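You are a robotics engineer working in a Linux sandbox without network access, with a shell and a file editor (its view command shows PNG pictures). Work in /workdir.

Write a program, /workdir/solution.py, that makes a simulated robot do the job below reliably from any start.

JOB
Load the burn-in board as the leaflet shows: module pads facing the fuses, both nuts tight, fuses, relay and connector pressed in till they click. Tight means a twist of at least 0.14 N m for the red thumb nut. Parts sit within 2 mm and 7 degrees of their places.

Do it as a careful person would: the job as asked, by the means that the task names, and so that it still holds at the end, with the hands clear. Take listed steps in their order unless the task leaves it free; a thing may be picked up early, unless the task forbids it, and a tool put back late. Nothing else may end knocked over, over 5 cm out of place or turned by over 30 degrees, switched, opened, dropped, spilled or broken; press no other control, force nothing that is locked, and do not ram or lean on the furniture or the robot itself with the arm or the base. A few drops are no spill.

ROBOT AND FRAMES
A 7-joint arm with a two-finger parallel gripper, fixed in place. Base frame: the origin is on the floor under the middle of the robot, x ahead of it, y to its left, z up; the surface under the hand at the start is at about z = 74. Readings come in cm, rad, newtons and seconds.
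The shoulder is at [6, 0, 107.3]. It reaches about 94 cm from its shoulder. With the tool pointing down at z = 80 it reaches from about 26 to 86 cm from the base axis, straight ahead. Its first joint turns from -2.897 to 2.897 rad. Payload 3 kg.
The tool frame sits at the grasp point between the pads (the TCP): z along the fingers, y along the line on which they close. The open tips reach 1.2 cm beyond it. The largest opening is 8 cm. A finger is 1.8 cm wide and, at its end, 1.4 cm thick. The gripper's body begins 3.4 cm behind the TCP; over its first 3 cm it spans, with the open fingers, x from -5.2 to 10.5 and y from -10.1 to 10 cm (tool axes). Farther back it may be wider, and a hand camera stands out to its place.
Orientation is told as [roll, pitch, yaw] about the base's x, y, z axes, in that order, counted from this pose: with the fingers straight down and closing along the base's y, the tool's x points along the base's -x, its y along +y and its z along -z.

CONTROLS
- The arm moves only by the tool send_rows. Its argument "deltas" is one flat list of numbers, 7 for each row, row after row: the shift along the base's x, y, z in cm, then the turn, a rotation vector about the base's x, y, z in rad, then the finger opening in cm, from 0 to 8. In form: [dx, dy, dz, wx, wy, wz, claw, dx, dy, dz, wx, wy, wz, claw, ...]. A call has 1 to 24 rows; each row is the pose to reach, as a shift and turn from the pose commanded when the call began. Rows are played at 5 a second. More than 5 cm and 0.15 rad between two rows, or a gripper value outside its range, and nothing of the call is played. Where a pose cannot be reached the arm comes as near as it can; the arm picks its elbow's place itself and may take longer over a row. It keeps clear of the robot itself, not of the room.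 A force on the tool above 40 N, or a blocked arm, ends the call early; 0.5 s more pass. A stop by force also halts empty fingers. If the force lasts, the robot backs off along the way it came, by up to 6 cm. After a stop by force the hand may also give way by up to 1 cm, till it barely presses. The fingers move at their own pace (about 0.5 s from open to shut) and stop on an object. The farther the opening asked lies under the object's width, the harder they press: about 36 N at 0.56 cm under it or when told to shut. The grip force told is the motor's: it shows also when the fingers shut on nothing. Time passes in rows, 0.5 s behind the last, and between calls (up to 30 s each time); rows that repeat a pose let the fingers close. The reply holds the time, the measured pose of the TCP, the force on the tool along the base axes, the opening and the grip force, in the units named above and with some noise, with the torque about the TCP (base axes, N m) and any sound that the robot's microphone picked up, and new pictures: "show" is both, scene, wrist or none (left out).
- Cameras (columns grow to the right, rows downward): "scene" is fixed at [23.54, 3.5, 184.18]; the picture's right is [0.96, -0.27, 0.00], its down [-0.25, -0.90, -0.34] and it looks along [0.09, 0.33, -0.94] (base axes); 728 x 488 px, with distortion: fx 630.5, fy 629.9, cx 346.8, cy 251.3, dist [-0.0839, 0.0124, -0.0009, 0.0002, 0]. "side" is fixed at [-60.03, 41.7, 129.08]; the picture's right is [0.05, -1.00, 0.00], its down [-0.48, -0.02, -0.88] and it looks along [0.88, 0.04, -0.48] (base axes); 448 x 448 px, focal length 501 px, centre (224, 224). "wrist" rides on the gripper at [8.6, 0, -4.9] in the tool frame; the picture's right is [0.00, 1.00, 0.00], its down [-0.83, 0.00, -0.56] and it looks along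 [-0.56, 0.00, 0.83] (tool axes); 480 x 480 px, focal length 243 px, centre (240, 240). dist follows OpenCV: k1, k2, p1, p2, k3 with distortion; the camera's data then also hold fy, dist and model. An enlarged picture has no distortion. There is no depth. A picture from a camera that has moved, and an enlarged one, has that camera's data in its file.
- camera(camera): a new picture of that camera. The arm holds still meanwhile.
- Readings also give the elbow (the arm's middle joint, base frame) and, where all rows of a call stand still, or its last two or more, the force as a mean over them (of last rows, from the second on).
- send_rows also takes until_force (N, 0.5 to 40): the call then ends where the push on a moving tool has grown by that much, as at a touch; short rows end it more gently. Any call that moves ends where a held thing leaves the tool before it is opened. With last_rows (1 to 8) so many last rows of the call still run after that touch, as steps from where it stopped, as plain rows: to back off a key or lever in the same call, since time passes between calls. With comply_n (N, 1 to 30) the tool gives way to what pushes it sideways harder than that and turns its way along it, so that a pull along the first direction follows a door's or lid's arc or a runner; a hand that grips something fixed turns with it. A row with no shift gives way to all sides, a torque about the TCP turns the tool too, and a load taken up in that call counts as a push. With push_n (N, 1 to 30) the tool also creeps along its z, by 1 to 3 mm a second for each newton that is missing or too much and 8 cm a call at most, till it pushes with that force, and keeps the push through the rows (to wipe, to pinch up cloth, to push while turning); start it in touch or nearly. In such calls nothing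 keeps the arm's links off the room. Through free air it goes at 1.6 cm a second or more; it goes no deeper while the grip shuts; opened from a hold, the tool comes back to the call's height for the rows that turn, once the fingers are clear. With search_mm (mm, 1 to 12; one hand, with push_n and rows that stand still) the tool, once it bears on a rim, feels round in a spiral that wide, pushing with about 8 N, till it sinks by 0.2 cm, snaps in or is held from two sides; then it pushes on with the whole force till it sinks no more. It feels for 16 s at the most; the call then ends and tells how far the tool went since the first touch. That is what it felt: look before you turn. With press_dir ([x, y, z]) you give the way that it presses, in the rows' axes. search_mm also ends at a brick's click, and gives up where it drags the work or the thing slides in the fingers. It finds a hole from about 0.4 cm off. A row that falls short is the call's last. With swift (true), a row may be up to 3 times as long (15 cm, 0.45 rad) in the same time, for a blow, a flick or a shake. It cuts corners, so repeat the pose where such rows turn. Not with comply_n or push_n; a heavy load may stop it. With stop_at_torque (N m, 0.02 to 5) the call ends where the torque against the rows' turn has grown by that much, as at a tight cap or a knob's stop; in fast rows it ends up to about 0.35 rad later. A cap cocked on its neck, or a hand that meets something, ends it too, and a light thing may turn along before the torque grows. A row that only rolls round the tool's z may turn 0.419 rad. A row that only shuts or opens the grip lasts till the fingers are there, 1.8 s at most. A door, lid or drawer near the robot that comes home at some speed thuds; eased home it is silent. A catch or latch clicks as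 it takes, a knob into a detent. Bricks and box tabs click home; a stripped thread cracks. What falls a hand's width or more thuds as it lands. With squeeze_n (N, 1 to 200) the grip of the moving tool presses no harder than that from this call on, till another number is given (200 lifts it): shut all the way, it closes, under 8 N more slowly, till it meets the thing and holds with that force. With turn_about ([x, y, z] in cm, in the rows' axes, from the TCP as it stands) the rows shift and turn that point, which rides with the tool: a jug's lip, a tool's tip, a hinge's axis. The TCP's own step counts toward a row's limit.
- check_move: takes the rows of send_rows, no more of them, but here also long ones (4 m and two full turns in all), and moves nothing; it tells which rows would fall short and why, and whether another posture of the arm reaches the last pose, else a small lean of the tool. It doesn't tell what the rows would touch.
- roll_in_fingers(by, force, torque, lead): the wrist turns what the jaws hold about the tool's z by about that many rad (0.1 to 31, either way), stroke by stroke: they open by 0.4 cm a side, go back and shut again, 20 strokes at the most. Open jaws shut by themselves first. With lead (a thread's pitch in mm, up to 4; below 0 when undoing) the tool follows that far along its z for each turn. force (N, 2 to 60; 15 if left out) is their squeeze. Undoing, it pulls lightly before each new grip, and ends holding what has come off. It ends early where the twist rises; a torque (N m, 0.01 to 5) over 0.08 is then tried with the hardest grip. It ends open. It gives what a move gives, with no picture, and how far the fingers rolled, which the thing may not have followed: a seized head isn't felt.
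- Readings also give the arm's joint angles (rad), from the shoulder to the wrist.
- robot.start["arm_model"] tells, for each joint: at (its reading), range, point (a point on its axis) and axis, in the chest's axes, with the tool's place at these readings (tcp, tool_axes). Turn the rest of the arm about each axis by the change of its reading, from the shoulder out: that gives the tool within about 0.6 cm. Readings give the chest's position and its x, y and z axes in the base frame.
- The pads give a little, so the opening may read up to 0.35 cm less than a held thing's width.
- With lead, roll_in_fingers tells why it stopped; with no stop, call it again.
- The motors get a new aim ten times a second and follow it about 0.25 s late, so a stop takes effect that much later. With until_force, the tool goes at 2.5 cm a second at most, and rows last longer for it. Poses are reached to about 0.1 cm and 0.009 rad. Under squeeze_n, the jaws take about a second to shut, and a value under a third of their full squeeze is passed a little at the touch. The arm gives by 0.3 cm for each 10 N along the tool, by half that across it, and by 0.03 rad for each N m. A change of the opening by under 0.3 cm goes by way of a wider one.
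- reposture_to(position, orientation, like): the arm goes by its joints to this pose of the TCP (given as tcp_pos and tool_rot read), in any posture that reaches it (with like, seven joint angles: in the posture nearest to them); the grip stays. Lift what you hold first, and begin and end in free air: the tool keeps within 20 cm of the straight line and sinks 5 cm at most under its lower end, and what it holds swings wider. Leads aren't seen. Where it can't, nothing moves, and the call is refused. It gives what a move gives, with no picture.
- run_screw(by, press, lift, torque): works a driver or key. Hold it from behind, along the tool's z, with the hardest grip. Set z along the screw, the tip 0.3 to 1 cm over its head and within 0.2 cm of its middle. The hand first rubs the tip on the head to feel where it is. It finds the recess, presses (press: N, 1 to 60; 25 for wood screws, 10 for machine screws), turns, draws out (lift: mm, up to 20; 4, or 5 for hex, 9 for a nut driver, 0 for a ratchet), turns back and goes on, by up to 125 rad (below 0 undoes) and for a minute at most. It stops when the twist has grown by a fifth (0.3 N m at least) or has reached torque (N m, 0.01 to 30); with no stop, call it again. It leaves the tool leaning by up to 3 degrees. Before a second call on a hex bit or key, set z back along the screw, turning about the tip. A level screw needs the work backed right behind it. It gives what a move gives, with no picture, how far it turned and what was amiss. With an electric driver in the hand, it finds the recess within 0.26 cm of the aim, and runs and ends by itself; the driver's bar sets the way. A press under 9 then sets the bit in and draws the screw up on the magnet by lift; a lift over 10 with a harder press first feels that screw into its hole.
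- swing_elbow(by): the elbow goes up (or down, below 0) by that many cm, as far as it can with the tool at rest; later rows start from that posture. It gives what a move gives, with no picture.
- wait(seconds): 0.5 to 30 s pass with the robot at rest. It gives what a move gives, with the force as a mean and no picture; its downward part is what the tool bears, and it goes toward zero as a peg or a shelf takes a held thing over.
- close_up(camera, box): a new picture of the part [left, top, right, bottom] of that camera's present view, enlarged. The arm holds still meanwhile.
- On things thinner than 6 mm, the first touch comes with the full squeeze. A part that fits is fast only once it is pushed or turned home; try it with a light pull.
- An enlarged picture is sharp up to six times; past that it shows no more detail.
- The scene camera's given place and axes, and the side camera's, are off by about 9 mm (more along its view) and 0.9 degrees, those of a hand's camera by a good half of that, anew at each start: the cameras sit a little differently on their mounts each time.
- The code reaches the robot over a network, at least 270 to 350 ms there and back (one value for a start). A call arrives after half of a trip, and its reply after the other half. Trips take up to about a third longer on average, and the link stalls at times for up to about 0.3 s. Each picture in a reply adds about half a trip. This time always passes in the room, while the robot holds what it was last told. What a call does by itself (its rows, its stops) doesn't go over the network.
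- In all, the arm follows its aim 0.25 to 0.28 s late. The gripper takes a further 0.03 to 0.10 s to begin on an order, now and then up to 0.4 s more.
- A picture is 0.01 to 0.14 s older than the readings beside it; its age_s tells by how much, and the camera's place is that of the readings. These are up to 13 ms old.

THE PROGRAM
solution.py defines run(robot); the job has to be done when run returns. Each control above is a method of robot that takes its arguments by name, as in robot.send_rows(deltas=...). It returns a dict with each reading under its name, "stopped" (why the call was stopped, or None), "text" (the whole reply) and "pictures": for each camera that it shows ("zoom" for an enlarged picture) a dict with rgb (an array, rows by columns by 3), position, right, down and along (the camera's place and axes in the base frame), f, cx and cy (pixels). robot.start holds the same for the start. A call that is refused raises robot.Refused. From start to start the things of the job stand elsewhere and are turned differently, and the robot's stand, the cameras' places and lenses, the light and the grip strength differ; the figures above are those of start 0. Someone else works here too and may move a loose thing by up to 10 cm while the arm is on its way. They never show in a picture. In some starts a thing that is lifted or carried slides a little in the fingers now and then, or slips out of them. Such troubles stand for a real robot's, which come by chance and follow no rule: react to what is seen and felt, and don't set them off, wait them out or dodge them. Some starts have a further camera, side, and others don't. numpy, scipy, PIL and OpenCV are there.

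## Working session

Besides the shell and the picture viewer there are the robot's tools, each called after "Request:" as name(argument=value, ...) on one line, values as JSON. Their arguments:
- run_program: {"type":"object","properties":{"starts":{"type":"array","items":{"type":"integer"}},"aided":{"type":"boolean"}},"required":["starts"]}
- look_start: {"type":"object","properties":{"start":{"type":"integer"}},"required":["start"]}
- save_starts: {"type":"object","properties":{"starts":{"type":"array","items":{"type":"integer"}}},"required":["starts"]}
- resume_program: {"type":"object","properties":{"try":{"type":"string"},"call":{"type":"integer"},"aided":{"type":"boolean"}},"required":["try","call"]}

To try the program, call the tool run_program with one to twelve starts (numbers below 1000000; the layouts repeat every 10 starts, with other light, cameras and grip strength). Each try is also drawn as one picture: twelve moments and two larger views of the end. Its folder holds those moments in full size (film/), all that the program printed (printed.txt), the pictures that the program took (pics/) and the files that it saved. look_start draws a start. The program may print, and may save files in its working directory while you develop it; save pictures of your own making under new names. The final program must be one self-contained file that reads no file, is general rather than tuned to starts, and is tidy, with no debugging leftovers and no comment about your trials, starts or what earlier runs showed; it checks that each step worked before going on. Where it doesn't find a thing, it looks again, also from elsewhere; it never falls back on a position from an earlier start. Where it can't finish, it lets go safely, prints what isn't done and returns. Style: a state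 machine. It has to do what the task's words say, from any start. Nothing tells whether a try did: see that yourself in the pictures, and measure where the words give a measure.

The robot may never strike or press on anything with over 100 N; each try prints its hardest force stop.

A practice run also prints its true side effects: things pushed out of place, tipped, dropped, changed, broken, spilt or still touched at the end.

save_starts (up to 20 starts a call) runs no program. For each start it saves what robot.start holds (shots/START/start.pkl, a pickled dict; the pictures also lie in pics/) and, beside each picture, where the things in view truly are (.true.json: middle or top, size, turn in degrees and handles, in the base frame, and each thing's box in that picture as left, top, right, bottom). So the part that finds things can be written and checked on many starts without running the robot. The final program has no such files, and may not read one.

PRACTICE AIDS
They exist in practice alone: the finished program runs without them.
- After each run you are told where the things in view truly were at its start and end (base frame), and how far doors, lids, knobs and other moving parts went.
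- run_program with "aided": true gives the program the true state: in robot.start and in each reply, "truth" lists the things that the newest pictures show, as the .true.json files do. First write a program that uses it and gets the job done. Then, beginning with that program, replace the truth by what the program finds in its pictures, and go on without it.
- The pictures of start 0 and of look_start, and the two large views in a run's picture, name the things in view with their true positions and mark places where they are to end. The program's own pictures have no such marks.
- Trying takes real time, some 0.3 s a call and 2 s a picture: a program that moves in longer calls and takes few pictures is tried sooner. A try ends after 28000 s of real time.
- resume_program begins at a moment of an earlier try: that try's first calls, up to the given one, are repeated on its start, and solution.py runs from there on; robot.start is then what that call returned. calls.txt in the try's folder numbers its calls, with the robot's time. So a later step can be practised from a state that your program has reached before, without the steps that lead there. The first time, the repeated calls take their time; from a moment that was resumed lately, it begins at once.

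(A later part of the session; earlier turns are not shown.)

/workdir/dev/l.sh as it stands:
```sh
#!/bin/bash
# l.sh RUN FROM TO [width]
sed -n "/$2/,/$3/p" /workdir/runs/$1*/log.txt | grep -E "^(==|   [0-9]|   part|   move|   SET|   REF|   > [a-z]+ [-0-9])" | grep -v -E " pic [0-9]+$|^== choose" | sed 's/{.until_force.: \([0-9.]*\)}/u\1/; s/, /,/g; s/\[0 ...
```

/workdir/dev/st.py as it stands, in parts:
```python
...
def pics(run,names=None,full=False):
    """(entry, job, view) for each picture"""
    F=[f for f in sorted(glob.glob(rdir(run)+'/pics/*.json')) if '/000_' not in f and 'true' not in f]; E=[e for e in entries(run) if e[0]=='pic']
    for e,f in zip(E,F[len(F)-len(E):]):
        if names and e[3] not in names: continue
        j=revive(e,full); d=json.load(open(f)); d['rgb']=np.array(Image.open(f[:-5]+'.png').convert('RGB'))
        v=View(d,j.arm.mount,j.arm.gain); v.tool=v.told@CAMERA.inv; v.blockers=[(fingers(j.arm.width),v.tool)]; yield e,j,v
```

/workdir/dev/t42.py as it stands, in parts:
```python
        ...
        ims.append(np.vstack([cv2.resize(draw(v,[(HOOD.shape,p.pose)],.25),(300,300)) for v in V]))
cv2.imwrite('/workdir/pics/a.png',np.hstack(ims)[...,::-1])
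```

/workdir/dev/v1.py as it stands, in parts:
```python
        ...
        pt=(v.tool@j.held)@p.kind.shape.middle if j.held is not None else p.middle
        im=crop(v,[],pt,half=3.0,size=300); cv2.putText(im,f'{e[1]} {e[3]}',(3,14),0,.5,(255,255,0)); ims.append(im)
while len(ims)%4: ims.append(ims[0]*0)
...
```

View /workdir/runs/024_start40/film.png

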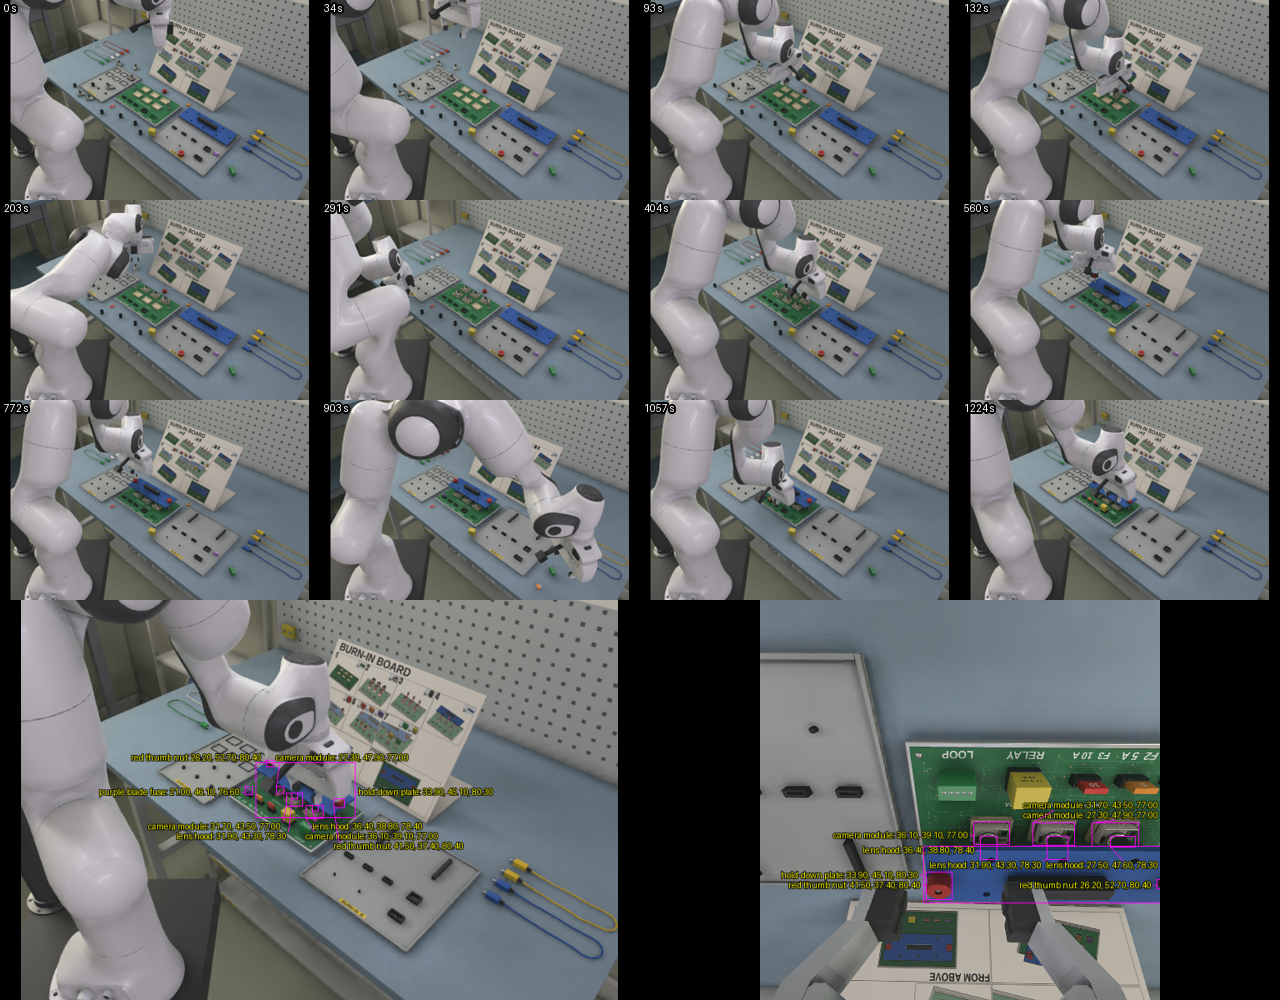

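```bash
cd /workdir; dev/l.sh 024 "== start_nut" "== choose.*purple" 150 | head -150
```

```text
== start_nut @305 nut 1 w707
 t566 r1 [-10.81,2.68,6.39] F [0.2,0.3,-0.2] w 2.99 
 t567 r1 [-0.03,0.08,0.05] [-10.85,2.8,6.51] F [-0.1,-0.1,-0.3] w 2.99 
 > gap 0.608 0.8159509202453987
== reach_nut @308 running nut 1 down w713
== run_down @308 running nut 1 down w713
 t571 r10 yaw 3.6 [-10.68,2.76,6.53] F [0.2,0.4,-0.3] w 2.99 Tz -0.02 q7 -3.046 
 t575 r14 [-0.08,0.03,-0.12] yaw -4.8 SAT [-10.77,2.83,6.35] F [1.3,-2.2,1.3] w 2.06 Tz 0.05 q7 1.227 
 t578 r13 yaw 4.6 [-10.83,2.83,6.29] F [0.7,0.0,0.6] w 3.0 Tz -0.01 q7 -2.902 
 t582 r14 [0.02,-0.02,-0.01] yaw -4.8 SAT [-10.85,2.75,6.23] F [-2.9,-1.5,0.8] w 2.1 Tz 0.01 q7 1.356 
 t586 r13 yaw 4.8 [-10.87,2.87,6.32] F [0.4,1.0,0.6] w 3.01 Tz 0.04 q7 -2.883 
 t590 r14 [0.05,-0.05,-0.08] yaw -4.8 SAT [-10.81,2.81,6.27] F [-1.1,-0.4,-0.7] w 2.07 Tz 0.0 q7 1.375 
 t593 r13 yaw 4.8 [-10.76,2.86,6.23] F [-0.4,0.4,0.2] w 2.96 Tz -0.01 q7 -2.878 
 t597 r14 [-0.03,-0.04,-0.07] yaw -4.8 SAT [-10.78,2.79,6.11] F [-0.7,4.5,-0.5] w 2.07 Tz 0.02 q7 1.389 
 t602 r13 yaw 4.8 [-10.79,2.67,6.13] F [-0.4,-0.4,0.2] w 2.98 Tz 0.0 q7 -2.899 
 t606 r14 [-0.01,0.09,-0.06] yaw -4.8 SAT [-10.84,2.76,6.04] F [-4.0,-2.2,-0.2] w 2.07 Tz 0.01 q7 1.365 
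 t610 r13 yaw 4.8 [-10.72,2.85,6.07] F [-0.4,-0.4,1.3] w 2.97 Tz -0.01 q7 -2.892 
 t615 r14 [-0.05,-0.03,-0.07] yaw -4.8 SAT [-10.8,2.76,5.99] F [-1.0,0.6,-4.4] w 2.08 Tz 0.0 q7 1.361 
 t620 r13 yaw 4.8 [-10.83,2.71,6.08] F [-0.2,-0.2,0.3] w 2.97 Tz 0.02 q7 -2.875 
 t624 r14 [0.02,0.06,-0.13] yaw -4.8 SAT [-10.91,2.71,5.88] F [-0.1,-4.6,-0.2] w 2.07 Tz 0.04 q7 1.372 
 t627 r13 yaw 4.8 [-10.84,2.9,5.92] F [-0.4,-0.6,0.3] w 2.97 Tz -0.01 q7 -2.876 
 t631 r14 [0.03,-0.07,-0.07] yaw -4.8 SAT [-10.87,2.76,5.81] F [-1.7,-3.0,0.5] w 2.07 Tz 0.01 q7 1.374 
 t633 r4 yaw 0.9 [-10.82,2.79,5.81] F [0.4,-0.6,1.1] w 2.98 Tz -0.05 q7 0.611 
 > gap 0.004 0.7969924812030075
== leave_nut @326 running nut 1 down w860
 t636 r3 [z3.5] [-10.81,2.55,9.31] F [0.2,0.2,0.2] w 2.98 
== inspect @327 nut 2 w861
 t639 r11 [43.0,-8.21,1.24] yaw -0.3 [32.26,-5.51,10.53] F [0.4,0.6,0.7] w 7.96 
 t641 r3 [-1.83,-6.77,-4.99] [30.46,-12.23,5.53] F [-0.1,-0.0,-0.2] w 7.96 
 part [30.33,-12.31,-0.21] tilt 0.0 share 0.89 0.01 0.014
 move carry cost 0.0 lean [0,0] area 0.58 tool [30.33,-12.31,0.49] [10.8,2.8,5.68]
== pick @331 nut 2 w870
 t644 r3 [-0.05,-0.04,-1.55] yaw 0.3 [30.46,-12.22,4.06] F [-0.1,-1.0,0.5] w 2.95 
 t646 r2 [-0.04,-0.03,-1.52] [30.26,-12.26,2.54] F [0.1,-0.3,1.1] w 2.95 
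 t647 r1 [0.05,-0.04,-0.02] [30.35,-12.33,2.57] F [0.2,0.2,1.1] w 2.95 
 t648 r4 [z-1.78] u4 [30.31,-12.37,0.84] F [-0.1,-0.4,-0.1] w 2.95 
 t650 r2 [z-0.4] u3 [30.36,-12.31,0.33] F [0.8,1.4,-0.4] w 2.95 
 t651 r1 [30.39,-12.32,0.32] F [-0.1,0.3,0.0] w 2.06 
 t652 r3 [z2.0] [30.34,-12.4,2.34] F [0.1,0.5,-0.6] w 2.06 
== carry @338 nut 2 w879
 t655 r7 [-19.58,15.14,7.4] [10.55,2.84,9.91] F [-1.2,0.5,-0.5] w 2.06 
 t656 r4 [z-1.5] u5 [10.72,2.85,8.27] F [0.4,0.8,-0.2] w 2.06 
 part [10.73,2.86,7.77] tilt 0.1 share 0.96 1 0.95 [-0.05 -0.01 -0.02] [ 0. 0. -0.] board 0.69 [0.01 0.1 ]
== insert @341 nut 2 w885
 t659 r3 [0.07,-0.07,-1.27] u5 err [0.02,-0.02,1.53] F [-0.2,-0.1,-0.4] w 2.06 
 t661 r9 [z-1.73] u5 err [0.01,-0.08,0.59] F [0.1,-0.5,0.0] w 2.05 TOUCH 
== start_nut @343 nut 2 w893
 t662 r1 [10.79,2.66,6.08] F [0.2,0.3,0.0] w 2.96 
 t663 r1 [0.01,0.06,0.33] [10.89,2.78,6.41] F [-0.9,0.9,-0.3] w 2.96 
 > gap 0.538 0.8930817610062893
== reach_nut @346 running nut 2 down w899
== run_down @346 running nut 2 down w899
 t667 r10 yaw 3.5 [10.82,2.78,6.47] F [-0.3,0.4,0.4] w 2.96 Tz 0.02 q7 -2.979 
 t671 r14 [-0.01,0.02,-0.13] yaw -4.8 SAT [10.81,2.73,6.31] F [-2.8,-2.1,-0.6] w 2.09 Tz -0.01 q7 1.307 
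 t675 r13 yaw 4.7 [10.87,2.78,6.28] F [0.4,-0.8,-0.2] w 2.98 Tz -0.04 q7 -2.868 
 t679 r14 [-0.05,0.01,-0.05] yaw -4.8 SAT [10.77,2.76,6.22] F [0.3,0.0,0.5] w 2.08 Tz 0.03 q7 1.412 
 t682 r13 yaw 4.8 [10.7,2.78,6.28] F [0.8,-0.6,-0.1] w 3.0 Tz -0.01 q7 -2.854 
 t686 r14 [0.07,0.02,-0.1] yaw -4.8 SAT [10.75,2.75,6.05] F [-1.3,-3.5,1.0] w 2.09 Tz 0.01 q7 1.433 
 t690 r13 yaw 4.8 [10.85,2.78,6.19] F [1.0,0.6,1.0] w 2.97 Tz 0.02 q7 -2.833 
 t694 r14 [-0.04,0.01,-0.1] yaw -4.8 SAT [10.8,2.76,6.04] F [0.2,-3.2,1.7] w 2.08 Tz -0.04 q7 1.442 
 t698 r13 yaw 4.8 [10.74,2.78,6.02] F [-0.0,0.3,-0.5] w 2.96 Tz -0.02 q7 -2.827 
 t702 r14 [0.04,0.01,-0.03] yaw -4.8 SAT [10.77,2.74,5.94] F [-2.8,-1.9,-0.4] w 2.11 Tz -0.01 q7 1.445 
 t706 r13 yaw 4.8 [10.9,2.82,5.99] F [-0.7,0.8,-1.4] w 3.01 Tz -0.03 q7 -2.841 
 t710 r14 [-0.07,-0.01,-0.06] yaw -4.8 SAT [10.82,2.74,5.91] F [3.5,-0.8,0.3] w 2.1 Tz 0.02 q7 1.438 
 t714 r13 yaw 4.8 [10.77,2.83,6.01] F [0.1,0.3,0.4] w 3.0 Tz 0.01 q7 -2.836 
 t718 r14 [0.02,-0.02,-0.13] yaw -4.8 SAT [10.77,2.75,5.8] F [0.5,-1.1,0.8] w 2.07 Tz 0.03 q7 1.433 
 t720 r5 yaw 1.4 [10.8,2.81,5.77] F [-0.0,0.3,0.0] w 2.99 Tz 0.01 q7 0.197 
 > gap 0.012 0.7925925925925926
== tighten @362 running nut 2 down w1011
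 t723 r6 yaw 1.8 [10.59,2.81,5.89] F [-1.1,0.1,-0.2] w 2.99 Tz -0.02 q7 -1.374 
 t729 r24 [0.15,-0.01,-0.06] yaw -1.5 {'stop_at_torque': 0.1} [10.74,2.82,5.78] F [-2.2,3.3,0.9] w 2.11 Tz 0.01 q7 -0.063 
 t731 r6 yaw 1.8 [10.84,2.77,5.87] F [-0.1,0.8,0.0] w 2.99 Tz -0.01 q7 -1.653 
 t736 r24 [-0.03,0.02,-0.06] yaw -1.5 {'stop_at_torque': 0.1} [10.87,2.73,5.74] F [-0.4,-0.1,0.5] w 2.11 Tz 0.01 q7 -1.258 the torque grew by the amou
 t738 r6 yaw -1.7 [10.84,2.75,5.78] F [-0.4,-0.6,-0.1] w 2.99 Tz 0.01 q7 0.183 
 > gap 0.009 0.8188405797101449
== leave_nut @368 running nut 2 down w1065
 t741 r3 [z3.5] [10.8,2.76,9.19] F [-0.8,-0.0,0.4] w 2.99 
== reach_nut @369 tightening nut 1 w1067
 t743 r6 [-21.66,0.04,-0.91] [-11.0,3.0,8.34] F [0.8,0.2,-0.6] w 2.99 Tz -0.01 q7 0.599 
 > gap -0.003 0.9863013698630136
 t745 r2 [0.06,-0.02,-1.01] [-10.85,2.9,7.29] F [-0.3,-0.3,-0.4] w 2.99 Tz 0.03 q7 0.616 
 t746 r1 [0.03,-0.07,0.02] [-10.74,2.82,7.4] F [0.5,0.5,0.1] w 2.99 Tz 0.01 q7 0.614 
 t748 r3 [z-1.28] u4 [-10.8,2.67,6.04] F [-0.0,0.3,-0.2] w 2.99 Tz -0.02 q7 0.628 
 t749 r2 [z-0.27] u3 [-10.78,2.69,5.8] F [0.0,-0.3,-0.6] w 2.99 Tz -0.01 q7 0.63 
== run_down @375 tightening nut 1 w1076
== tighten @375 tightening nut 1 w1076
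 t751 r6 yaw 1.8 [-10.78,2.67,5.75] F [-0.6,0.4,-0.2] w 2.99 Tz -0.01 q7 -0.963 
 t757 r24 [-0.02,0.09,0.03] yaw -1.5 {'stop_at_torque': 0.22} [-10.82,2.69,5.8] F [-2.0,-1.1,0.3] w 2.06 Tz 0.04 q7 0.36 
 t760 r6 yaw 1.8 [-10.73,2.74,5.85] F [1.4,-0.1,0.4] w 2.97 Tz -0.01 q7 -1.239 
 t767 r24 [-0.05,0.04,-0.05] yaw -1.5 {'stop_at_torque': 0.22} [-10.9,2.75,5.8] F [-0.3,-0.6,-0.2] w 2.06 Tz -0.09 q7 -0.113 the torque grew by the am
 t769 r4 yaw -0.8 [-10.87,2.76,5.77] F [-0.0,0.6,0.7] w 2.95 Tz 0.01 q7 0.621 
 > gap 0.004 0.8321167883211679
== leave_nut @381 tightening nut 1 w1134
 t771 r3 [z3.5] [-10.83,2.94,9.37] F [-0.4,-0.1,0.2] w 2.95 
== reach_nut @382 tightening nut 2 w1135
 t774 r6 [21.69,-0.07,-0.97] [10.83,3.04,8.37] F [-0.6,-0.6,0.0] w 2.95 Tz -0.01 q7 0.162 
 > gap -0.003 0.9183673469387755
 t776 r2 [-0.02,-0.02,-1.02] [10.8,2.86,7.39] F [-0.4,1.0,0.0] w 2.95 Tz 0.0 q7 0.175 
 t777 r3 [z-1.27] u4 [10.74,2.72,6.1] F [0.8,0.6,0.6] w 2.95 Tz 0.0 q7 0.19 
 t778 r2 [z-0.33] u3 [10.75,2.74,5.71] F [-0.4,0.6,-0.6] w 2.95 Tz 0.0 q7 0.194 
== run_down @387 tightening nut 2 w1142
== tighten @387 tightening nut 2 w1142
 t780 r6 yaw 1.8 [10.76,2.72,5.72] F [-0.5,0.1,-0.5] w 2.95 Tz -0.05 q7 -1.384 
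 t782 r24 [0.03,0.06,0.05] yaw -1.5 {'stop_at_torque': 0.22} [10.83,2.75,5.73] F [-1.6,1.6,0.0] w 2.1 Tz -0.1 q7 -1.374 the torque grew by the amount 
 t784 r6 yaw -1.8 [10.89,2.85,5.75] F [0.7,0.6,1.0] w 3.03 Tz -0.01 q7 0.187 
 > gap -0.005 0.8518518518518519
== leave_nut @391 tightening nut 2 w1153
 t786 r3 [z3.5] [10.81,2.67,9.22] F [0.4,-0.1,-0.5] w 3.03 
== inspect @392 purple fuse w1155
 t789 r9 [32.4,-0.01,0.93] yaw -0.5 [43.26,2.95,10.33] F [0.4,0.1,1.4] w 7.93 
 t792 r3 [-3.64,-6.04,-5.05] [39.54,-3.11,5.47] F [-0.9,0.5,-0.5] w 7.93 
 part [39.6,-3.29,-0.69] tilt 90.0 share 0.86 0.01 0.018
 move lay_down cost 2.28 lean [0,0] area 0.57 tool [39.6,-3.29,0.3] [47.84,-14.19,-0.2]
== pick @396 purple fuse w1163
 t797 r8 [0.02,-0.09,-2.21] yaw -0.9 [39.57,-3.44,2.91] F [-0.1,0.6,-0.4] w 2.63 
 t798 r2 [0.01,0.05,-1.46] [39.61,-3.37,1.47] F [0.1,-0.2,0.6] w 2.63 
 t800 r1 [-0.0,0.06,0.05] [39.64,-3.29,1.47] F [-0.1,-0.3,0.3] w 2.63 
 t801 r2 [z-0.87] u4 [39.61,-3.3,0.67] F [0.2,-0.1,1.1] w 2.63 
 t802 r3 [z-0.42] u3 [39.6,-3.32,0.28] F [-0.2,0.5,0.7] w 2.63 
 t804 r1 [39.59,-3.31,0.28] F [0.0,0.1,0.3] w 1.77 
 t805 r3 [z2.0] [39.59,-3.3,2.19] F [-0.1,-0.1,0.5] w 1.77 
== lay_down @403 purple fuse w1174
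 t808 r10 [8.23,-10.95,-0.02] yaw -0.7 [47.75,-14.38,2.11] F [-0.2,-0.2,-0.4] w 1.77 
 t810 r4 [0.08,0.2,-1.83] u3 [47.92,-13.98,0.34] F [-0.0,-0.4,-0.4] w 1.77 
 t811 r1 [-0.06,-0.14,-0.04] [47.86,-14.08,0.37] F [0.8,0.1,-0.2] w 1.77 
 t813 r11 [z-1.5] u2 [47.83,-14.11,-0.23] F [0.9,-0.1,-1.1] w 1.77 the force on the tool passed its limit at 40 N (the readings are from after the sto
 t814 r1 [47.83,-14.11,-0.23] F [0.2,-0.0,0.3] w 2.56 
 t816 r5 [z5.5] [47.83,-13.98,5.24] F [0.0,0.0,0.1] w 2.56 
 part [47.84,-14.11,-1.2] tilt 90.1 share 0.86 0.01 0.018 board 0.65 [ 0.1 -0.01]
```

```bash
cd /workdir && dev/l.sh 024 "== inspect @4[01][0-9] purple" "XXX" 170 | grep -v -E "^ t[0-9]+ r[0-9]+ .*w [78]\.[0-9]+ $" | head -260
```

```text
== inspect @409 purple fuse w1186
 part [47.8,-14.09,-1.19] tilt 90.0 share 0.93 0.00 0.022
 move swing_upright cost 0 lean [0,90] area 0.39 tool [47.32,-14.92,-0.2] [-9.8,-4.61,2.13]
== pick @413 purple fuse w1193
 t825 r2 [-0.48,-0.78,-2.03] [47.23,-14.91,2.47] F [0.2,0.4,-0.3] w 2.54 
 t826 r2 [0.03,-0.0,-1.48] [47.3,-14.88,1.01] F [1.1,0.3,0.0] w 2.54 
 t827 r2 [z-0.91] u4 [47.28,-14.89,0.16] F [0.4,-0.2,0.7] w 2.54 
 t829 r3 [z-0.41] u3 [47.34,-14.98,-0.18] F [-0.1,-0.1,0.5] w 2.54 
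 t830 r1 [47.33,-14.98,-0.19] F [0.2,0.0,-0.1] w 1.74 
 t832 r3 [z2.0] [47.38,-14.93,1.79] F [0.6,-0.7,-0.5] w 1.74 
== swing_upright @419 purple fuse w1200
 t836 r15 [-50.47,11.1,5.54] yaw 0.5 [-3.03,-4.03,7.24] F [0.7,0.1,0.2] w 1.74 
 t838 r1 [-0.15,0.23,-1.51] {'squeeze_n': 3} [-3.01,-3.72,5.66] F [-0.6,0.4,0.1] w 1.89 
 t840 r5 [0.08,-0.15,-1.42] u8 [-3.05,-3.76,4.49] F [-0.2,0.8,0.0] w 1.89 
 t842 r4 [0.0,1.15,0.0] u8 [-3.11,-2.59,4.43] F [0.5,-0.9,1.2] w 1.89 
 t844 r3 [-0.0,0.1,0.7] u8 [-2.99,-2.48,5.11] F [-0.2,0.5,-0.4] w 1.89 
 t845 r4 [-0.0,0.3,0.85] u8 [-3.11,-2.19,5.88] F [1.0,-1.3,-1.1] w 1.89 
 t847 r4 [0.0,0.75,0.5] u8 [-3.08,-1.38,6.48] F [0.1,0.8,-0.1] w 1.89 
 t848 r4 [-0.0,-1.1,0.05] u8 [-3.14,-2.5,6.47] F [-0.0,0.3,-0.8] w 1.89 
 t850 r2 {'squeeze_n': 200} [-3.14,-2.49,6.47] F [0.2,-0.0,-0.0] w 1.79 
 t851 r1 [-0.0,-1.7,0.4] [-3.06,-4.3,6.8] F [0.6,-1.3,0.2] w 1.79 
 part [-3.03,-4.25,5.03] tilt 1.5 share 0.96 1 0.90 [ 0.19 -0.01 0.07] [ 0. 0.024 -0. ] board 0.81 [0.09 0. ]
== carry @431 purple fuse w1232
 t853 r3 [-6.66,-1.36,-0.19] [-9.77,-5.63,6.76] F [-0.0,0.3,0.1] w 1.79 
 t854 r4 [z-1.5] u5 [-9.79,-5.67,5.25] F [-0.1,-0.8,-0.2] w 1.79 
 part [-9.79,-5.63,3.4] tilt 0.2 share 0.84 1 0.84 [ 0.01 -0. 0.01] [-0. -0.005 0. ] board 0.8 [0.07 0.04]
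== insert @434 purple fuse w1242
 t857 r3 [-0.04,0.04,-1.3] u5 err [-0.0,-0.07,0.92] F [0.3,0.8,0.5] w 1.79 
 t858 r1 [0.0,0.05,0.01] err [0.03,0.08,0.93] F [-0.5,0.5,0.0] w 1.79 
 t859 r1 [-0.02,-0.06,0.0] err [-0.04,-0.01,0.92] F [-0.6,-0.4,-0.4] w 1.79 
 t861 r6 [z-1.12] u5 err [-0.04,-0.0,0.54] F [0.4,-1.8,0.1] w 1.79 TOUCH 
 t866 r5 {'push_n': 8,'press_dir': [0,0,-1],'search_mm': 4} err [0.05,-0.0,0.05] F [-0.8,-0.8,7.3] w 1.79 it sank and bears again,or is held from two sides {'the tool wen
== press @439 purple fuse w1281
 t868 r5 {'push_n': 1,'press_dir': [0,0,-1]} err [0.05,-0.0,0.05] F [-0.0,-0.1,1.0] w 1.79 
 t870 r1 [-9.77,-5.67,3.06] F [-0.0,-0.3,-0.1] w 2.59 
 t872 r5 [z5.5] [-9.64,-5.69,8.51] F [-0.3,0.3,-0.3] w 2.59 
== verify @442 purple fuse w1290
 part [-9.76,-5.56,1.17] tilt 0.0 share 1.0 [0.04 0.04 0. ] board 0.93 [0.1 0.02]
== inspect @443 orange fuse w1292
 part [14.08,12.48,-1.19] tilt 90.0 share 0.81 0.02 0.049
 move lay_down cost 2.52 lean [3,3] area 0.04 tool [14.17,12.82,-0.15] [48.28,-13.96,-0.15]
== pick @447 orange fuse w1301
 t882 r2 [0.07,0.3,-2.07] [14.09,12.81,2.55] F [0.4,0.2,-0.2] w 3.19 
 t884 r2 [0.02,0.0,-1.49] [14.1,12.82,1.15] F [0.1,0.1,0.4] w 3.19 
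 t885 r3 [z-1.0] u4 [14.1,12.86,0.15] F [-0.4,-0.1,0.8] w 3.19 
 t886 r2 [z-0.35] u3 [14.11,12.84,-0.18] F [-0.9,0.2,-1.0] w 3.19 
 t887 r1 [14.11,12.84,-0.19] F [0.2,-0.1,-0.1] w 2.32 
 t889 r3 [z2.0] [14.15,12.8,1.75] F [0.4,-0.3,0.4] w 2.32 
== lay_down @453 orange fuse w1309
 t893 r16 [34.13,-26.78,0.57] yaw -1.4 [48.2,-14.04,2.37] F [-0.4,0.4,-0.1] w 2.32 
 t895 r5 [0.1,0.08,-2.06] u3 [48.31,-13.9,0.3] F [-0.3,0.6,-0.1] w 2.32 
 t897 r11 [z-1.5] u2 [48.39,-13.83,-0.22] F [-0.3,-0.3,0.5] w 2.32 TOUCH 
 t898 r1 [48.33,-13.9,-0.2] F [-0.0,0.1,0.3] w 3.2 
 t900 r5 [z5.5] [48.19,-13.87,5.25] F [-0.7,-0.0,0.5] w 3.2 
 part [48.01,-13.82,-1.22] tilt 89.9 share 0.81 0.02 0.049 board 0.93 [0.1 0.02]
== inspect @458 orange fuse w1320
 part [48.02,-13.81,-1.19] tilt 90.0 share 0.89 0.04 0.015
 move swing_upright cost 0 lean [0,90] area 0.39 tool [47.53,-14.64,-0.2] [-5.8,-4.61,2.13]
== pick @462 orange fuse w1328
 t908 r2 [-0.53,-0.79,-2.17] [47.6,-14.75,2.69] F [-0.6,1.1,0.3] w 2.62 
 t909 r2 [-0.02,0.03,-1.54] [47.57,-14.65,1.1] F [1.1,0.6,-0.4] w 2.62 
 t911 r2 [z-1.0] u4 [47.52,-14.7,0.05] F [-0.4,0.1,0.0] w 2.62 
 t912 r2 [z-0.3] u3 [47.49,-14.68,-0.21] F [0.1,0.1,-0.1] w 2.62 TOUCH 
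 t914 r1 [47.49,-14.67,-0.21] F [-0.1,-0.0,0.1] w 1.77 
 t915 r3 [z2.0] [47.55,-14.62,1.79] F [0.4,-0.1,0.2] w 1.77 
== swing_upright @468 orange fuse w1335
 t919 r15 [-50.64,10.87,5.46] yaw 0.5 [-2.95,-3.68,6.98] F [-0.6,-0.6,-0.7] w 1.77 
 t922 r1 [-0.22,-0.17,-1.27] {'squeeze_n': 3} [-3.17,-3.78,5.79] F [0.6,-0.1,-0.9] w 1.88 
 t924 r6 [0.14,0.09,-1.59] u8 [-3.2,-3.78,4.27] F [-0.1,0.2,0.1] w 1.88 
 t926 r4 [0.0,1.15,0.0] u8 [-3.14,-2.67,4.34] F [0.4,0.5,-0.4] w 1.88 
 t927 r3 [-0.0,0.1,0.7] u8 [-3.27,-2.47,4.93] F [1.3,-1.2,-3.3] w 1.88 
 t929 r4 [0.0,0.3,0.85] u8 [-3.23,-2.28,5.84] F [-1.2,-0.6,-0.6] w 1.87 
 t931 r4 [-0.0,0.75,0.5] u8 [-3.23,-1.45,6.46] F [-0.3,-1.7,-0.4] w 1.86 
 t932 r4 [0.0,-1.1,0.05] u8 [-3.26,-2.62,6.46] F [-0.1,0.4,0.1] w 1.87 
 t934 r2 {'squeeze_n': 200} [-3.26,-2.62,6.46] F [0.1,-0.1,-0.3] w 1.79 
 t935 r1 [0.0,-1.7,0.4] [-3.25,-4.25,6.82] F [0.3,0.4,0.1] w 1.79 
 part [-3.26,-4.02,5.09] tilt 7.7 share 0.87 1 0.86 [0. 0.01 0.08] [ 0. -0.129 -0. ] board 0.8 [ 0.08 -0.01]
== carry @480 orange fuse w1371
 t936 r2 [-2.64,-1.26,-0.17] [-5.84,-5.52,6.72] F [-0.5,0.1,0.0] w 1.79 
 t938 r4 [z-1.5] u5 [-5.85,-5.58,5.24] F [0.3,-0.6,0.1] w 1.79 
 part [-5.85,-5.62,3.27] tilt 0.5 share 0.99 1 0.99 [ 0. -0. 0.] [ 0. -0.003 -0. ] board 0.88 [0.07 0.01]
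== insert @483 orange fuse w1383
 t941 r3 [0.03,0.03,-1.29] u5 err [-0.05,0.01,0.91] F [0.7,-1.1,-0.3] w 1.79 
 t942 r6 [z-1.11] u5 err [-0.05,0.05,0.51] F [0.6,-0.3,-0.4] w 1.79 TOUCH 
 t949 r5 {'push_n': 8,'press_dir': [0,0,-1],'search_mm': 4} err [-0.05,0.0,0.02] F [0.3,-0.0,7.2] w 1.79 it sank and bears again,or is held from two sides {'the tool went
== press @486 orange fuse w1421
 t951 r5 {'push_n': 1,'press_dir': [0,0,-1]} err [-0.05,0.0,0.02] F [0.2,-0.7,1.1] w 1.79 
 t952 r1 [-5.86,-5.58,3.03] F [-0.0,-0.0,0.1] w 2.59 
 t954 r5 [z5.5] [-5.95,-5.56,8.54] F [-0.7,-0.1,-0.3] w 2.59 
== verify @489 orange fuse w1432
 part [-5.87,-5.57,1.17] tilt 0.0 share 1.0 [-0.07 0.03 0. ] board 0.93 [0.06 0.03]
== inspect @490 red fuse w1434
 part [-9.88,-12.83,-1.19] tilt 90.0 share 0.81 0.00 0.025
 move lay_down cost 0.43 lean [0,0] area 0.52 tool [-10.18,-12.73,-0.2] [47.67,-14.14,-0.2]
== pick @494 red fuse w1441
 t964 r9 [-0.31,0.02,-2.1] yaw 0.7 [-10.12,-12.84,2.54] F [-0.8,-0.1,-0.1] w 2.59 
 t966 r2 [-0.02,0.03,-1.5] [-10.19,-12.81,1.05] F [0.1,-0.4,0.0] w 2.59 
 t967 r1 [0.0,0.06,-0.0] [-10.19,-12.67,1.05] F [-0.4,0.9,1.0] w 2.59 
 t968 r2 [z-0.95] u4 [-10.19,-12.67,0.13] F [-0.4,-0.4,0.1] w 2.59 
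 t970 r2 [z-0.38] u3 [-10.19,-12.67,-0.23] F [0.4,-0.2,-0.3] w 2.59 TOUCH 
 t971 r1 [-10.19,-12.67,-0.23] F [0.1,-0.1,0.0] w 1.78 
 t973 r3 [z2.0] [-10.09,-12.64,1.71] F [-0.0,0.6,0.6] w 1.78 
== lay_down @501 red fuse w1452
 t978 r20 [57.85,-1.47,0.5] yaw 0.8 [47.75,-14.19,2.33] F [-0.1,0.6,0.8] w 1.78 
 t979 r5 [-0.09,0.04,-2.06] u3 [47.59,-14.16,0.26] F [0.0,-0.7,1.0] w 1.78 
 t981 r11 [z-1.5] u2 [47.53,-14.04,-0.23] F [-0.1,0.1,-0.1] w 1.78 TOUCH 
 t983 r1 [47.54,-14.05,-0.23] F [0.2,0.2,0.2] w 2.59 
 t984 r5 [z5.5] [47.45,-14.2,5.27] F [0.8,-0.8,-0.9] w 2.59 
 part [47.82,-13.87,-1.19] tilt 90.2 share 0.81 0.00 0.025 board 0.93 [0.06 0.03]
== inspect @506 red fuse w1463
 part [47.84,-13.88,-1.19] tilt 90.0 share 0.89 0.02 0.008
 move swing_upright cost 0 lean [0,90] area 0.39 tool [47.02,-14.37,-0.2] [-1.8,-4.61,2.13]
== pick @511 red fuse w1473
 t996 r2 [-0.87,-0.49,-2.07] [47.13,-14.32,2.48] F [-0.2,0.5,0.0] w 2.62 
 t998 r2 [-0.03,-0.02,-1.48] [47.1,-14.39,1.04] F [-0.0,0.4,-0.1] w 2.62 
 t999 r1 [-0.06,0.01,0.0] [46.99,-14.33,1.03] F [0.4,0.0,1.0] w 2.62 
 t1000 r2 [z-0.93] u4 [46.99,-14.33,0.12] F [0.2,-0.1,0.6] w 2.62 
 t1001 r2 [z-0.37] u3 [46.92,-14.4,-0.12] F [-0.2,-0.1,-0.4] w 2.62 
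 t1002 r1 [46.92,-14.4,-0.12] F [-0.1,-0.3,-0.0] w 1.77 
 t1004 r3 [z2.0] [46.91,-14.39,1.88] F [0.4,0.1,-0.8] w 1.77 
== swing_upright @518 red fuse w1483
 t1008 r15 [-50.11,10.5,5.59] yaw 1.0 [-3.34,-4.09,7.49] F [0.1,-0.2,-0.1] w 1.77 
 t1011 r1 [0.21,0.18,-1.68] {'squeeze_n': 3} [-3.06,-3.93,5.81] F [-0.7,-0.4,0.8] w 1.88 
 t1013 r5 [-0.13,-0.16,-1.3] u8 [-3.17,-3.88,4.5] F [-0.6,-0.7,-0.2] w 1.88 
 t1014 r4 [0.0,1.15,0.0] u8 [-3.15,-2.64,4.46] F [-0.4,0.6,0.5] w 1.88 
 t1016 r3 [-0.0,0.1,0.7] u8 [-3.14,-2.52,5.01] F [-0.1,0.3,-2.1] w 1.87 
 t1018 r4 [0.0,0.3,0.85] u8 [-3.11,-2.33,5.96] F [0.5,-0.8,-0.3] w 1.85 
 t1019 r4 [0.0,0.75,0.5] u8 [-3.18,-1.48,6.47] F [-0.1,-0.3,-0.3] w 1.85 
 t1021 r4 [-0.0,-1.1,0.05] u8 [-3.16,-2.6,6.58] F [0.1,0.1,-0.4] w 1.85 
 t1022 r2 {'squeeze_n': 200} [-3.17,-2.6,6.57] F [-0.0,0.0,0.1] w 1.8 
 t1023 r1 [-0.0,-1.7,0.4] [-3.09,-4.25,6.87] F [-0.5,0.2,0.4] w 1.8 
 part [-3.09,-4.0,5.07] tilt 21.9 share 0.51 1 0.45 [-0.03 -0.01 -0.03] [-0. -0.384 0. ] board 0.83 [0.09 0. ]
== carry @530 red fuse w1513
 t1025 r4 [1.34,-0.83,-0.3] [-1.85,-5.18,6.62] F [-0.6,-0.6,-0.1] w 1.8 
 t1027 r4 [z-1.5] u5 [-1.8,-5.18,5.08] F [-0.8,0.6,-0.3] w 1.8 
 part [-1.77,-5.6,3.28] tilt 0.8 share 0.55 1 0.54 [0.01 0.01 0.01] [-0. -0.012 0. ] board 0.9 [0.11 0.01]
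== insert @533 red fuse w1527
 t1029 r3 [0.01,0.02,-1.18] u5 err [-0.06,-0.01,1.04] F [1.1,0.4,0.3] w 1.8 
 t1030 r1 [0.04,0.01,-0.07] err [-0.05,0.0,0.94] F [-0.5,0.2,-0.2] w 1.8 
 t1032 r1 [0.03,-0.0,0.0] err [0.1,-0.0,0.94] F [0.4,0.8,-0.5] w 1.8 
 t1032 r1 [-0.07,0.0,0.0] err [0.1,-0.0,0.94] F [-0.5,0.8,-0.1] w 1.8 
 t1035 r6 [z-1.14] u5 err [-0.03,-0.0,0.09] F [-0.1,-0.8,0.6] w 1.8 TOUCH 
== press @538 red fuse w1551
 t1037 r5 {'push_n': 12,'press_dir': [0,0,-1]} err [-0.06,0.15,-0.08] F [0.2,-0.9,9.2] w 1.8 
 t1039 r5 {'push_n': 22,'press_dir': [0,0,-1]} err [-0.1,0.36,-0.43] F [-0.4,1.1,16.4] w 1.8 
 t1040 r5 {'push_n': 30,'press_dir': [0,0,-1]} err [-0.15,0.39,-0.92] F [-0.8,-0.4,23.7] w 1.81 
 t1042 r5 {'push_n': 1,'press_dir': [0,0,-1]} err [-0.06,0.01,-0.78] F [-0.7,0.9,6.5] w 1.8 
 t1044 r1 [-1.88,-5.21,2.09] F [-0.0,0.0,1.6] w 2.59 
 t1046 r5 [z5.5] [-1.71,-5.26,7.61] F [-0.5,0.5,-0.3] w 2.59 
== press_on_top @544 red fuse w1620
 t1047 r1 [-1.72,-5.25,7.59] F [-0.0,0.1,0.3] w 0.01 
 t1048 r3 [0.06,-0.44,-2.87] [-1.71,-5.65,4.67] F [z-0.8] w 0.01 
 t1050 r1 [-0.06,0.04,0.1] [-1.78,-5.57,4.79] F [0.6,-0.1,0.5] w 0.01 
 t1052 r6 [z-1.7] u5 [-1.85,-5.59,3.09] F [0.9,0.8,0.3] w 0.01 
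 t1054 r5 {'push_n': 12,'press_dir': [0,0,-1]} [-1.85,-5.46,2.51] F [0.8,-1.7,8.4] w 0.01 
 t1055 r5 {'push_n': 22,'press_dir': [0,0,-1]} [-1.87,-5.37,2.51] F [0.4,-2.2,19.8] w 0.01 
 t1057 r5 {'push_n': 30,'press_dir': [0,0,-1]} [-1.87,-5.26,2.48] F [0.3,-2.8,29.0] w 0.01 
 t1059 r5 {'push_n': 1,'press_dir': [0,0,-1]} [-1.81,-5.63,2.58] F [-0.2,0.7,5.5] w 0.01 
 t1061 r4 [z5.0] [-1.76,-5.6,7.41] F [0.4,0.1,0.0] w 0.01 
 t1062 r1 [-1.83,-5.6,7.47] F [-0.0,0.1,0.1] w 3.02 
== verify @554 red fuse w1647
 SETBACK the part does not sit in its place
 part [-1.85,-5.47,1.17] tilt 0.0 share 0.28 [-0.05 0.13 0. ] board 0.86 [0.09 0.03]
== recover @555 red fuse w1649
 t1064 r1 {'squeeze_n': 200} [-1.81,-5.62,7.47] F [0.1,-0.1,0.1] w 3.02 
 t1065 r1 [-1.81,-5.62,7.47] F [0.2,-0.1,-0.0] w 3.68 
 t1068 r6 [z4.0] u10 [-1.83,-5.63,11.51] F [-0.9,0.4,0.0] w 3.68 
== look_at_slot @558 red fuse w1652
== look_nearby @560 red fuse w1654
== inspect @563 red fuse w1658
 part [-1.84,-6.2,1.16] tilt 90.0 share 0.92 0.93 0.009
 move swing_upright cost 0 lean [1,90] area 0.39 tool [-1.85,-5.24,2.15] [-1.8,-4.61,2.13]
== pick @567 red fuse w1663
 t1084 r20 [0.04,-1.19,-0.99] yaw 2.4 [-1.83,-7.22,5.01] F [-0.5,-0.4,-1.1] w 2.55 
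 t1086 r4 [0.0,1.86,-0.16] yaw 0.4 [-1.81,-5.41,4.9] F [-0.0,0.3,0.1] w 2.55 
 t1087 r2 [-0.01,0.05,-1.49] [-1.83,-5.39,3.4] F [-0.1,-0.6,0.4] w 2.55 
 t1088 r1 [-0.01,0.11,0.01] [-1.82,-5.24,3.4] F [-0.1,0.4,0.3] w 2.55 
 t1089 r2 [z-0.95] u4 [-1.8,-5.28,2.51] F [-0.1,-0.6,-0.4] w 2.55 
 t1091 r3 [z-0.41] u3 [-1.85,-5.17,2.09] F [0.4,-0.2,-0.2] w 2.55 
 t1092 r1 [-1.85,-5.19,2.08] F [0.1,0.1,0.0] w 1.76 
 t1093 r3 [z2.0] [-1.81,-5.25,4.03] F [0.5,-0.6,0.1] w 1.76 
== swing_upright @575 red fuse w1676
 t1098 r20 [-1.01,1.04,4.27] yaw -2.5 [-2.89,-4.21,8.34] F [-0.3,0.1,0.4] w 1.76 
 t1101 r8 [-0.28,0.29,-1.15] yaw -0.7 [-3.12,-3.92,7.24] F [0.8,-0.5,-0.5] w 1.76 
 t1104 r1 [-0.06,0.06,-1.55] {'squeeze_n': 3} [-3.16,-3.87,5.62] F [-1.3,0.1,-0.4] w 1.84 
 t1105 r5 [0.02,-0.08,-1.37] u8 [-3.06,-3.82,4.27] F [-0.2,0.4,0.6] w 1.85 
 t1107 r4 [-0.0,1.15,0.0] u8 [-3.14,-2.79,4.24] F [-0.8,0.6,-0.4] w 1.85 
 t1108 r3 [0.0,0.1,0.7] u8 [-3.1,-2.64,4.85] F [-0.7,1.1,-2.6] w 1.91 
 t1110 r4 [0.0,0.3,0.85] u8 [-3.17,-2.43,5.78] F [0.2,-0.8,0.0] w 1.86 
 t1112 r4 [-0.0,0.75,0.5] u8 [-3.15,-1.63,6.32] F [0.1,-0.2,0.5] w 1.87 
 t1113 r4 [-0.0,-1.1,0.05] u8 [-3.12,-2.69,6.38] F [0.1,0.9,-0.4] w 1.87 
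 t1115 r2 {'squeeze_n': 200} [-3.13,-2.71,6.38] F [-0.1,-0.1,0.1] w 1.79 
 t1116 r1 [0.0,-1.7,0.4] [-3.06,-4.4,6.77] F [0.1,0.1,0.0] w 1.79 
 part [-3.07,-4.01,5.11] tilt 11.6 share 0.86 1 0.85 [-0.15 0. -0.05] [ 0. -0.203 -0. ] board 0.72 [ 0.07 -0.01]
== carry @588 red fuse w1707
 t1118 r3 [1.35,-1.3,-0.27] [-1.78,-5.77,6.51] F [0.1,-0.8,0.1] w 1.79 
 t1120 r4 [z-1.5] u5 [-1.86,-5.68,5.03] F [-0.4,-0.1,0.4] w 1.79 
 part [-1.88,-5.72,3.3] tilt 0.3 share 0.94 1 0.94 [-0. -0. 0.] [-0. -0.002 0. ] board 0.81 [0.07 0.03]
== insert @591 red fuse w1718
 t1122 r3 [0.06,0.11,-1.21] u5 err [0.11,-0.05,0.86] F [1.8,1.7,-0.4] w 1.79 
 t1123 r1 [-0.08,0.04,0.06] err [-0.04,-0.05,1.0] F [0.1,1.3,-0.1] w 1.79 
 t1124 r1 [0.03,0.03,-0.04] err [0.02,0.02,0.87] F [-0.1,0.2,0.1] w 1.79 
 t1126 r6 [z-1.07] u5 err [0.02,0.02,0.49] F [-0.8,-0.5,0.2] w 1.79 TOUCH 
 t1132 r5 {'push_n': 8,'press_dir': [0,0,-1],'search_mm': 4} err [-0.04,0.05,0.08] F [0.8,-0.5,7.2] w 1.79 it sank and bears again,or is held from two sides {'the tool we
== press @596 red fuse w1750
 t1134 r5 {'push_n': 1,'press_dir': [0,0,-1]} err [-0.04,0.05,0.08] F [-0.1,-0.5,1.2] w 1.79 
 t1136 r1 [-1.85,-5.56,2.96] F [0.0,-0.2,-0.4] w 2.58 
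 t1137 r5 [z5.5] [-1.88,-5.59,8.55] F [0.8,-0.6,-0.5] w 2.58 
== verify @599 red fuse w1758
 part [-1.85,-5.49,1.17] tilt 0.0 share 1.0 [-0.05 0.11 0. ] board 0.99 [0.07 0.03]
== inspect @600 relay w1760
 part [15.72,-13.02,1.06] tilt 0.5 share 0.92 0.38 0.008
 move carry cost 0.01 lean [0,0] area 3.15 tool [15.72,-13.03,1.72] [3.6,-5.6,2.33]
== pick @604 relay w1768
 t1146 r2 [0.26,0.07,-0.73] [15.55,-12.99,6.15] F [0.5,-0.2,0.0] w 3.19 
 t1147 r2 [0.05,-0.01,-1.49] [15.8,-12.99,4.69] F [0.8,0.1,0.0] w 3.19 
 t1148 r1 [-0.06,-0.03,-0.0] [15.83,-13.0,4.7] F [0.0,-0.3,-0.1] w 3.19 
 t1149 r1 [-0.07,-0.02,-0.01] [15.66,-13.01,4.7] F [-0.3,-0.0,-0.5] w 3.19 
 t1152 r6 [z-2.67] u4 [15.7,-13.08,2.04] F [0.0,-0.1,-0.5] w 3.19 
 t1153 r2 [z-0.36] u3 [15.68,-13.08,1.59] F [0.6,0.4,-0.4] w 3.19 
 t1154 r1 [15.68,-13.08,1.6] F [-0.2,0.1,0.1] w 2.54 
 t1156 r3 [z2.0] [15.69,-13.08,3.62] F [-1.0,-0.4,-0.5] w 2.54 
== carry @612 relay w1779
 t1157 r5 [-11.99,7.45,2.3] yaw -0.3 [3.59,-5.65,5.9] F [0.0,-0.1,-0.4] w 2.54 
 t1159 r4 [z-1.5] u5 [3.67,-5.7,4.42] F [-0.0,0.6,-0.5] w 2.54 
 part [3.68,-5.73,3.92] tilt 0.2 share 0.83 1 0.82 [ 0.03 -0.01 -0.03] [ 0.001 -0.007 -0. ] board 0.58 [0.06 0.06]
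== insert @615 relay w1790
 t1162 r3 [-0.09,0.13,-1.21] u5 err [0.02,-0.04,1.02] F [0.1,-0.2,-0.5] w 2.54 
 t1164 r7 [z-1.22] u5 err [0.01,-0.05,0.53] F [-0.1,-0.6,-2.0] w 2.54 TOUCH 
 t1171 r5 {'push_n': 8,'press_dir': [0,0,-1],'search_mm': 4} err [0.0,-0.02,0.36] F [-0.4,-0.8,7.6] w 2.54 it sank and bears again,or is held from two sides {'the tool we
== press @618 relay w1828
 t1173 r5 {'push_n': 12,'press_dir': [0,0,-1]} err [-0.03,-0.05,0.18] F [0.4,-3.7,9.6] w 2.54 
 t1174 r5 {'push_n': 22,'press_dir': [0,0,-1]} err [-0.03,-0.06,0.02] F [1.5,-7.3,19.6] w 2.54 {'heard': 'snap'}
 t1176 r5 {'push_n': 1,'press_dir': [0,0,-1]} err [-0.03,-0.06,0.03] F [0.5,-1.8,2.6] w 2.54 
 t1178 r1 [3.56,-5.65,2.21] F [-0.3,-0.0,-0.0] w 3.26 
 t1180 r5 [z5.5] [3.46,-5.65,7.57] F [-0.4,0.2,-0.7] w 3.26 
== verify @623 relay w1858
 part [3.57,-5.61,1.66] tilt 0.0 share 0.67 [-0.03 -0.01 0. ] board 0.71 [0.07 0.04]
== inspect @624 connector w1860
 part [48.4,-6.39,-0.12] tilt 0.0 share 0.99 0.04 0.010
 move carry cost 0.0 lean [0,0] area 2.13 tool [48.4,-6.39,0.83] [9.2,-5.6,2.3]
== pick @628 connector w1868
 t1190 r2 [0.07,-0.1,-1.8] [48.38,-6.34,4.69] F [0.3,-0.4,-0.5] w 3.65 
 t1192 r2 [0.01,-0.01,-1.5] [48.3,-6.4,3.11] F [-0.1,-0.1,1.2] w 3.65 
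 t1193 r1 [0.07,0.01,0.05] [48.48,-6.39,3.07] F [-0.6,-0.6,-0.3] w 3.65 
 t1194 r1 [-0.06,0.01,0.08] [48.4,-6.44,3.21] F [0.1,-0.4,-0.4] w 3.65 
 t1196 r5 [z-2.08] u4 [48.47,-6.36,1.2] F [0.1,-0.1,0.2] w 3.65 
 t1197 r3 [z-0.42] u3 [48.47,-6.37,0.73] F [-0.4,-0.1,0.2] w 3.65 
 t1198 r1 [48.47,-6.37,0.74] F [-0.0,0.0,0.0] w 2.93 
 t1200 r3 [z2.0] [48.43,-6.4,2.77] F [-0.5,0.2,-1.0] w 2.93 
== carry @636 connector w1880
 t1203 r10 [-39.21,0.82,3.24] yaw 0.6 [9.02,-5.87,6.17] F [1.2,0.5,0.4] w 2.93 
 t1204 r4 [z-1.5] u5 [9.19,-5.7,4.5] F [0.5,0.1,0.3] w 2.93 
 part [9.2,-5.73,3.64] tilt 0.1 share 0.82 1 0.82 [ 0. -0.02 -0.01] [ 0. 0.003 -0. ] board 0.65 [0.08 0.04]
== insert @639 connector w1888
 t1207 r3 [0.0,0.13,-1.15] u5 err [0.11,0.01,1.15] F [-0.6,0.5,-0.7] w 2.93 
 t1208 r1 [-0.08,-0.01,-0.0] err [0.02,0.07,1.15] F [0.5,0.4,-0.5] w 2.93 
 t1209 r1 [-0.01,-0.05,-0.0] err [-0.03,-0.05,1.14] F [-0.4,0.1,0.4] w 2.93 
 t1210 r1 [0.02,0.03,0.01] err [-0.03,-0.03,1.15] F [0.5,-0.1,-0.3] w 2.93 
 t1213 r7 [z-1.35] u5 err [-0.02,-0.01,0.15] F [-0.1,-0.3,1.3] w 2.93 TOUCH 
```

```bash
cd /workdir && sed -n '/== press @64/,$p' runs/024*/log.txt | cut -c1-220; grep -c . runs/024*/log.txt; grep -E "push_n" runs/024*/log.txt | grep search | sed 's/.*err/err/' | cut -c1-260; cd dev; cat > t44.py <<'E'
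from st import *
run=sys.argv[1]; lo,hi=int(sys.argv[2]),int(sys.argv[3]); ims=[]
for e,j,v in pics(run):
    if lo<=e[1]<=hi:
        im=np.clip(v.rgb,0,255).astype('u1').copy(); im=cv2.resize(im,(400,400)); cv2.putText(im,f"{e[1]} {e[3]}",(4,16),0,.55,(255,255,0),1); ims.append(im)
n=int(sys.argv[4]) if sys.argv[4:] else 4
ims+=[ims[0]*0]*(-len(ims)%n)
cv2.imwrite('/workdir/pics/a.png',np.vstack([np.hstack(ims[i:i+n]) for i in range(0,len(ims),n)])[...,::-1])
E
python3 t44.py 024 518 600
```

```text
== press @644 connector w1901
   645 t1214 r5 [0.0, 0.0, 0.0] {'push_n': 12, 'press_dir': [0, 0, -1]} -> err [-0.02, -0.06, 0.05] F [-0.9, -4.1, 10.0] w 2.93  {'heard': 'snap'}
   646 t1216 r5 [0.0, 0.0, 0.0] {'push_n': 1, 'press_dir': [0, 0, -1]} -> err [-0.02, -0.06, 0.05] F [-2.1, -2.0, 2.2] w 2.93  
   647 t1218 r1 [0.0, 0.0, 0.0]  -> [9.26, -5.55, 2.23] F [-0.3, -0.4, 0.2] w 3.63  
   648 t1219 r5 [0.0, 0.0, 5.5]  -> [9.22, -5.56, 7.85] F [0.0, -0.1, -0.6] w 3.63  
== verify @648 connector w1919
   649 pic 129
   part [9.19, -5.62, 1.35] tilt 0.0 share 0.91 [-0.01 -0.02  0.  ] board 0.75 [0.09 0.01]
== choose @649 connector w1921
== finish @649  w1921
   650 t1221 r1 [0.0, 0.0, 0.0]  -> [9.17, -5.52, 7.82] F [0.0, -0.0, -0.1] w 4.37  
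   651 t1224 r6 [0.0, 0.0, 4.0] {'until_force': 10} -> [9.14, -5.61, 11.77] F [-0.4, 0.2, -0.6] w 4.37  
   > real 1923 sim 1223.9 calls 651 pics 129 done 24
937
err [-0.06, 0.28, -0.0] F [-0.4, -0.6, 7.0] w 1.41 stopped in row 5: it sank and bears again, or is held from two sides {'the tool went since the first touch': [0.11, 0.2, -0.86]}
err [0.05, -0.0, 0.05] F [-0.8, -0.8, 7.3] w 1.79 stopped in row 5: it sank and bears again, or is held from two sides {'the tool went since the first touch': [0.08, -0.07, -0.42], 'heard': 'snap'}
err [-0.05, 0.0, 0.02] F [0.3, -0.0, 7.2] w 1.79 stopped in row 5: it sank and bears again, or is held from two sides {'the tool went since the first touch': [-0.04, -0.02, -0.39], 'heard': 'snap'}
err [-0.04, 0.05, 0.08] F [0.8, -0.5, 7.2] w 1.79 stopped in row 5: it sank and bears again, or is held from two sides {'the tool went since the first touch': [-0.03, 0.05, -0.34], 'heard': 'snap'}
err [0.0, -0.02, 0.36] F [-0.4, -0.8, 7.6] w 2.54 stopped in row 5: it sank and bears again, or is held from two sides {'the tool went since the first touch': [0.01, 0.01, -0.17]}
```

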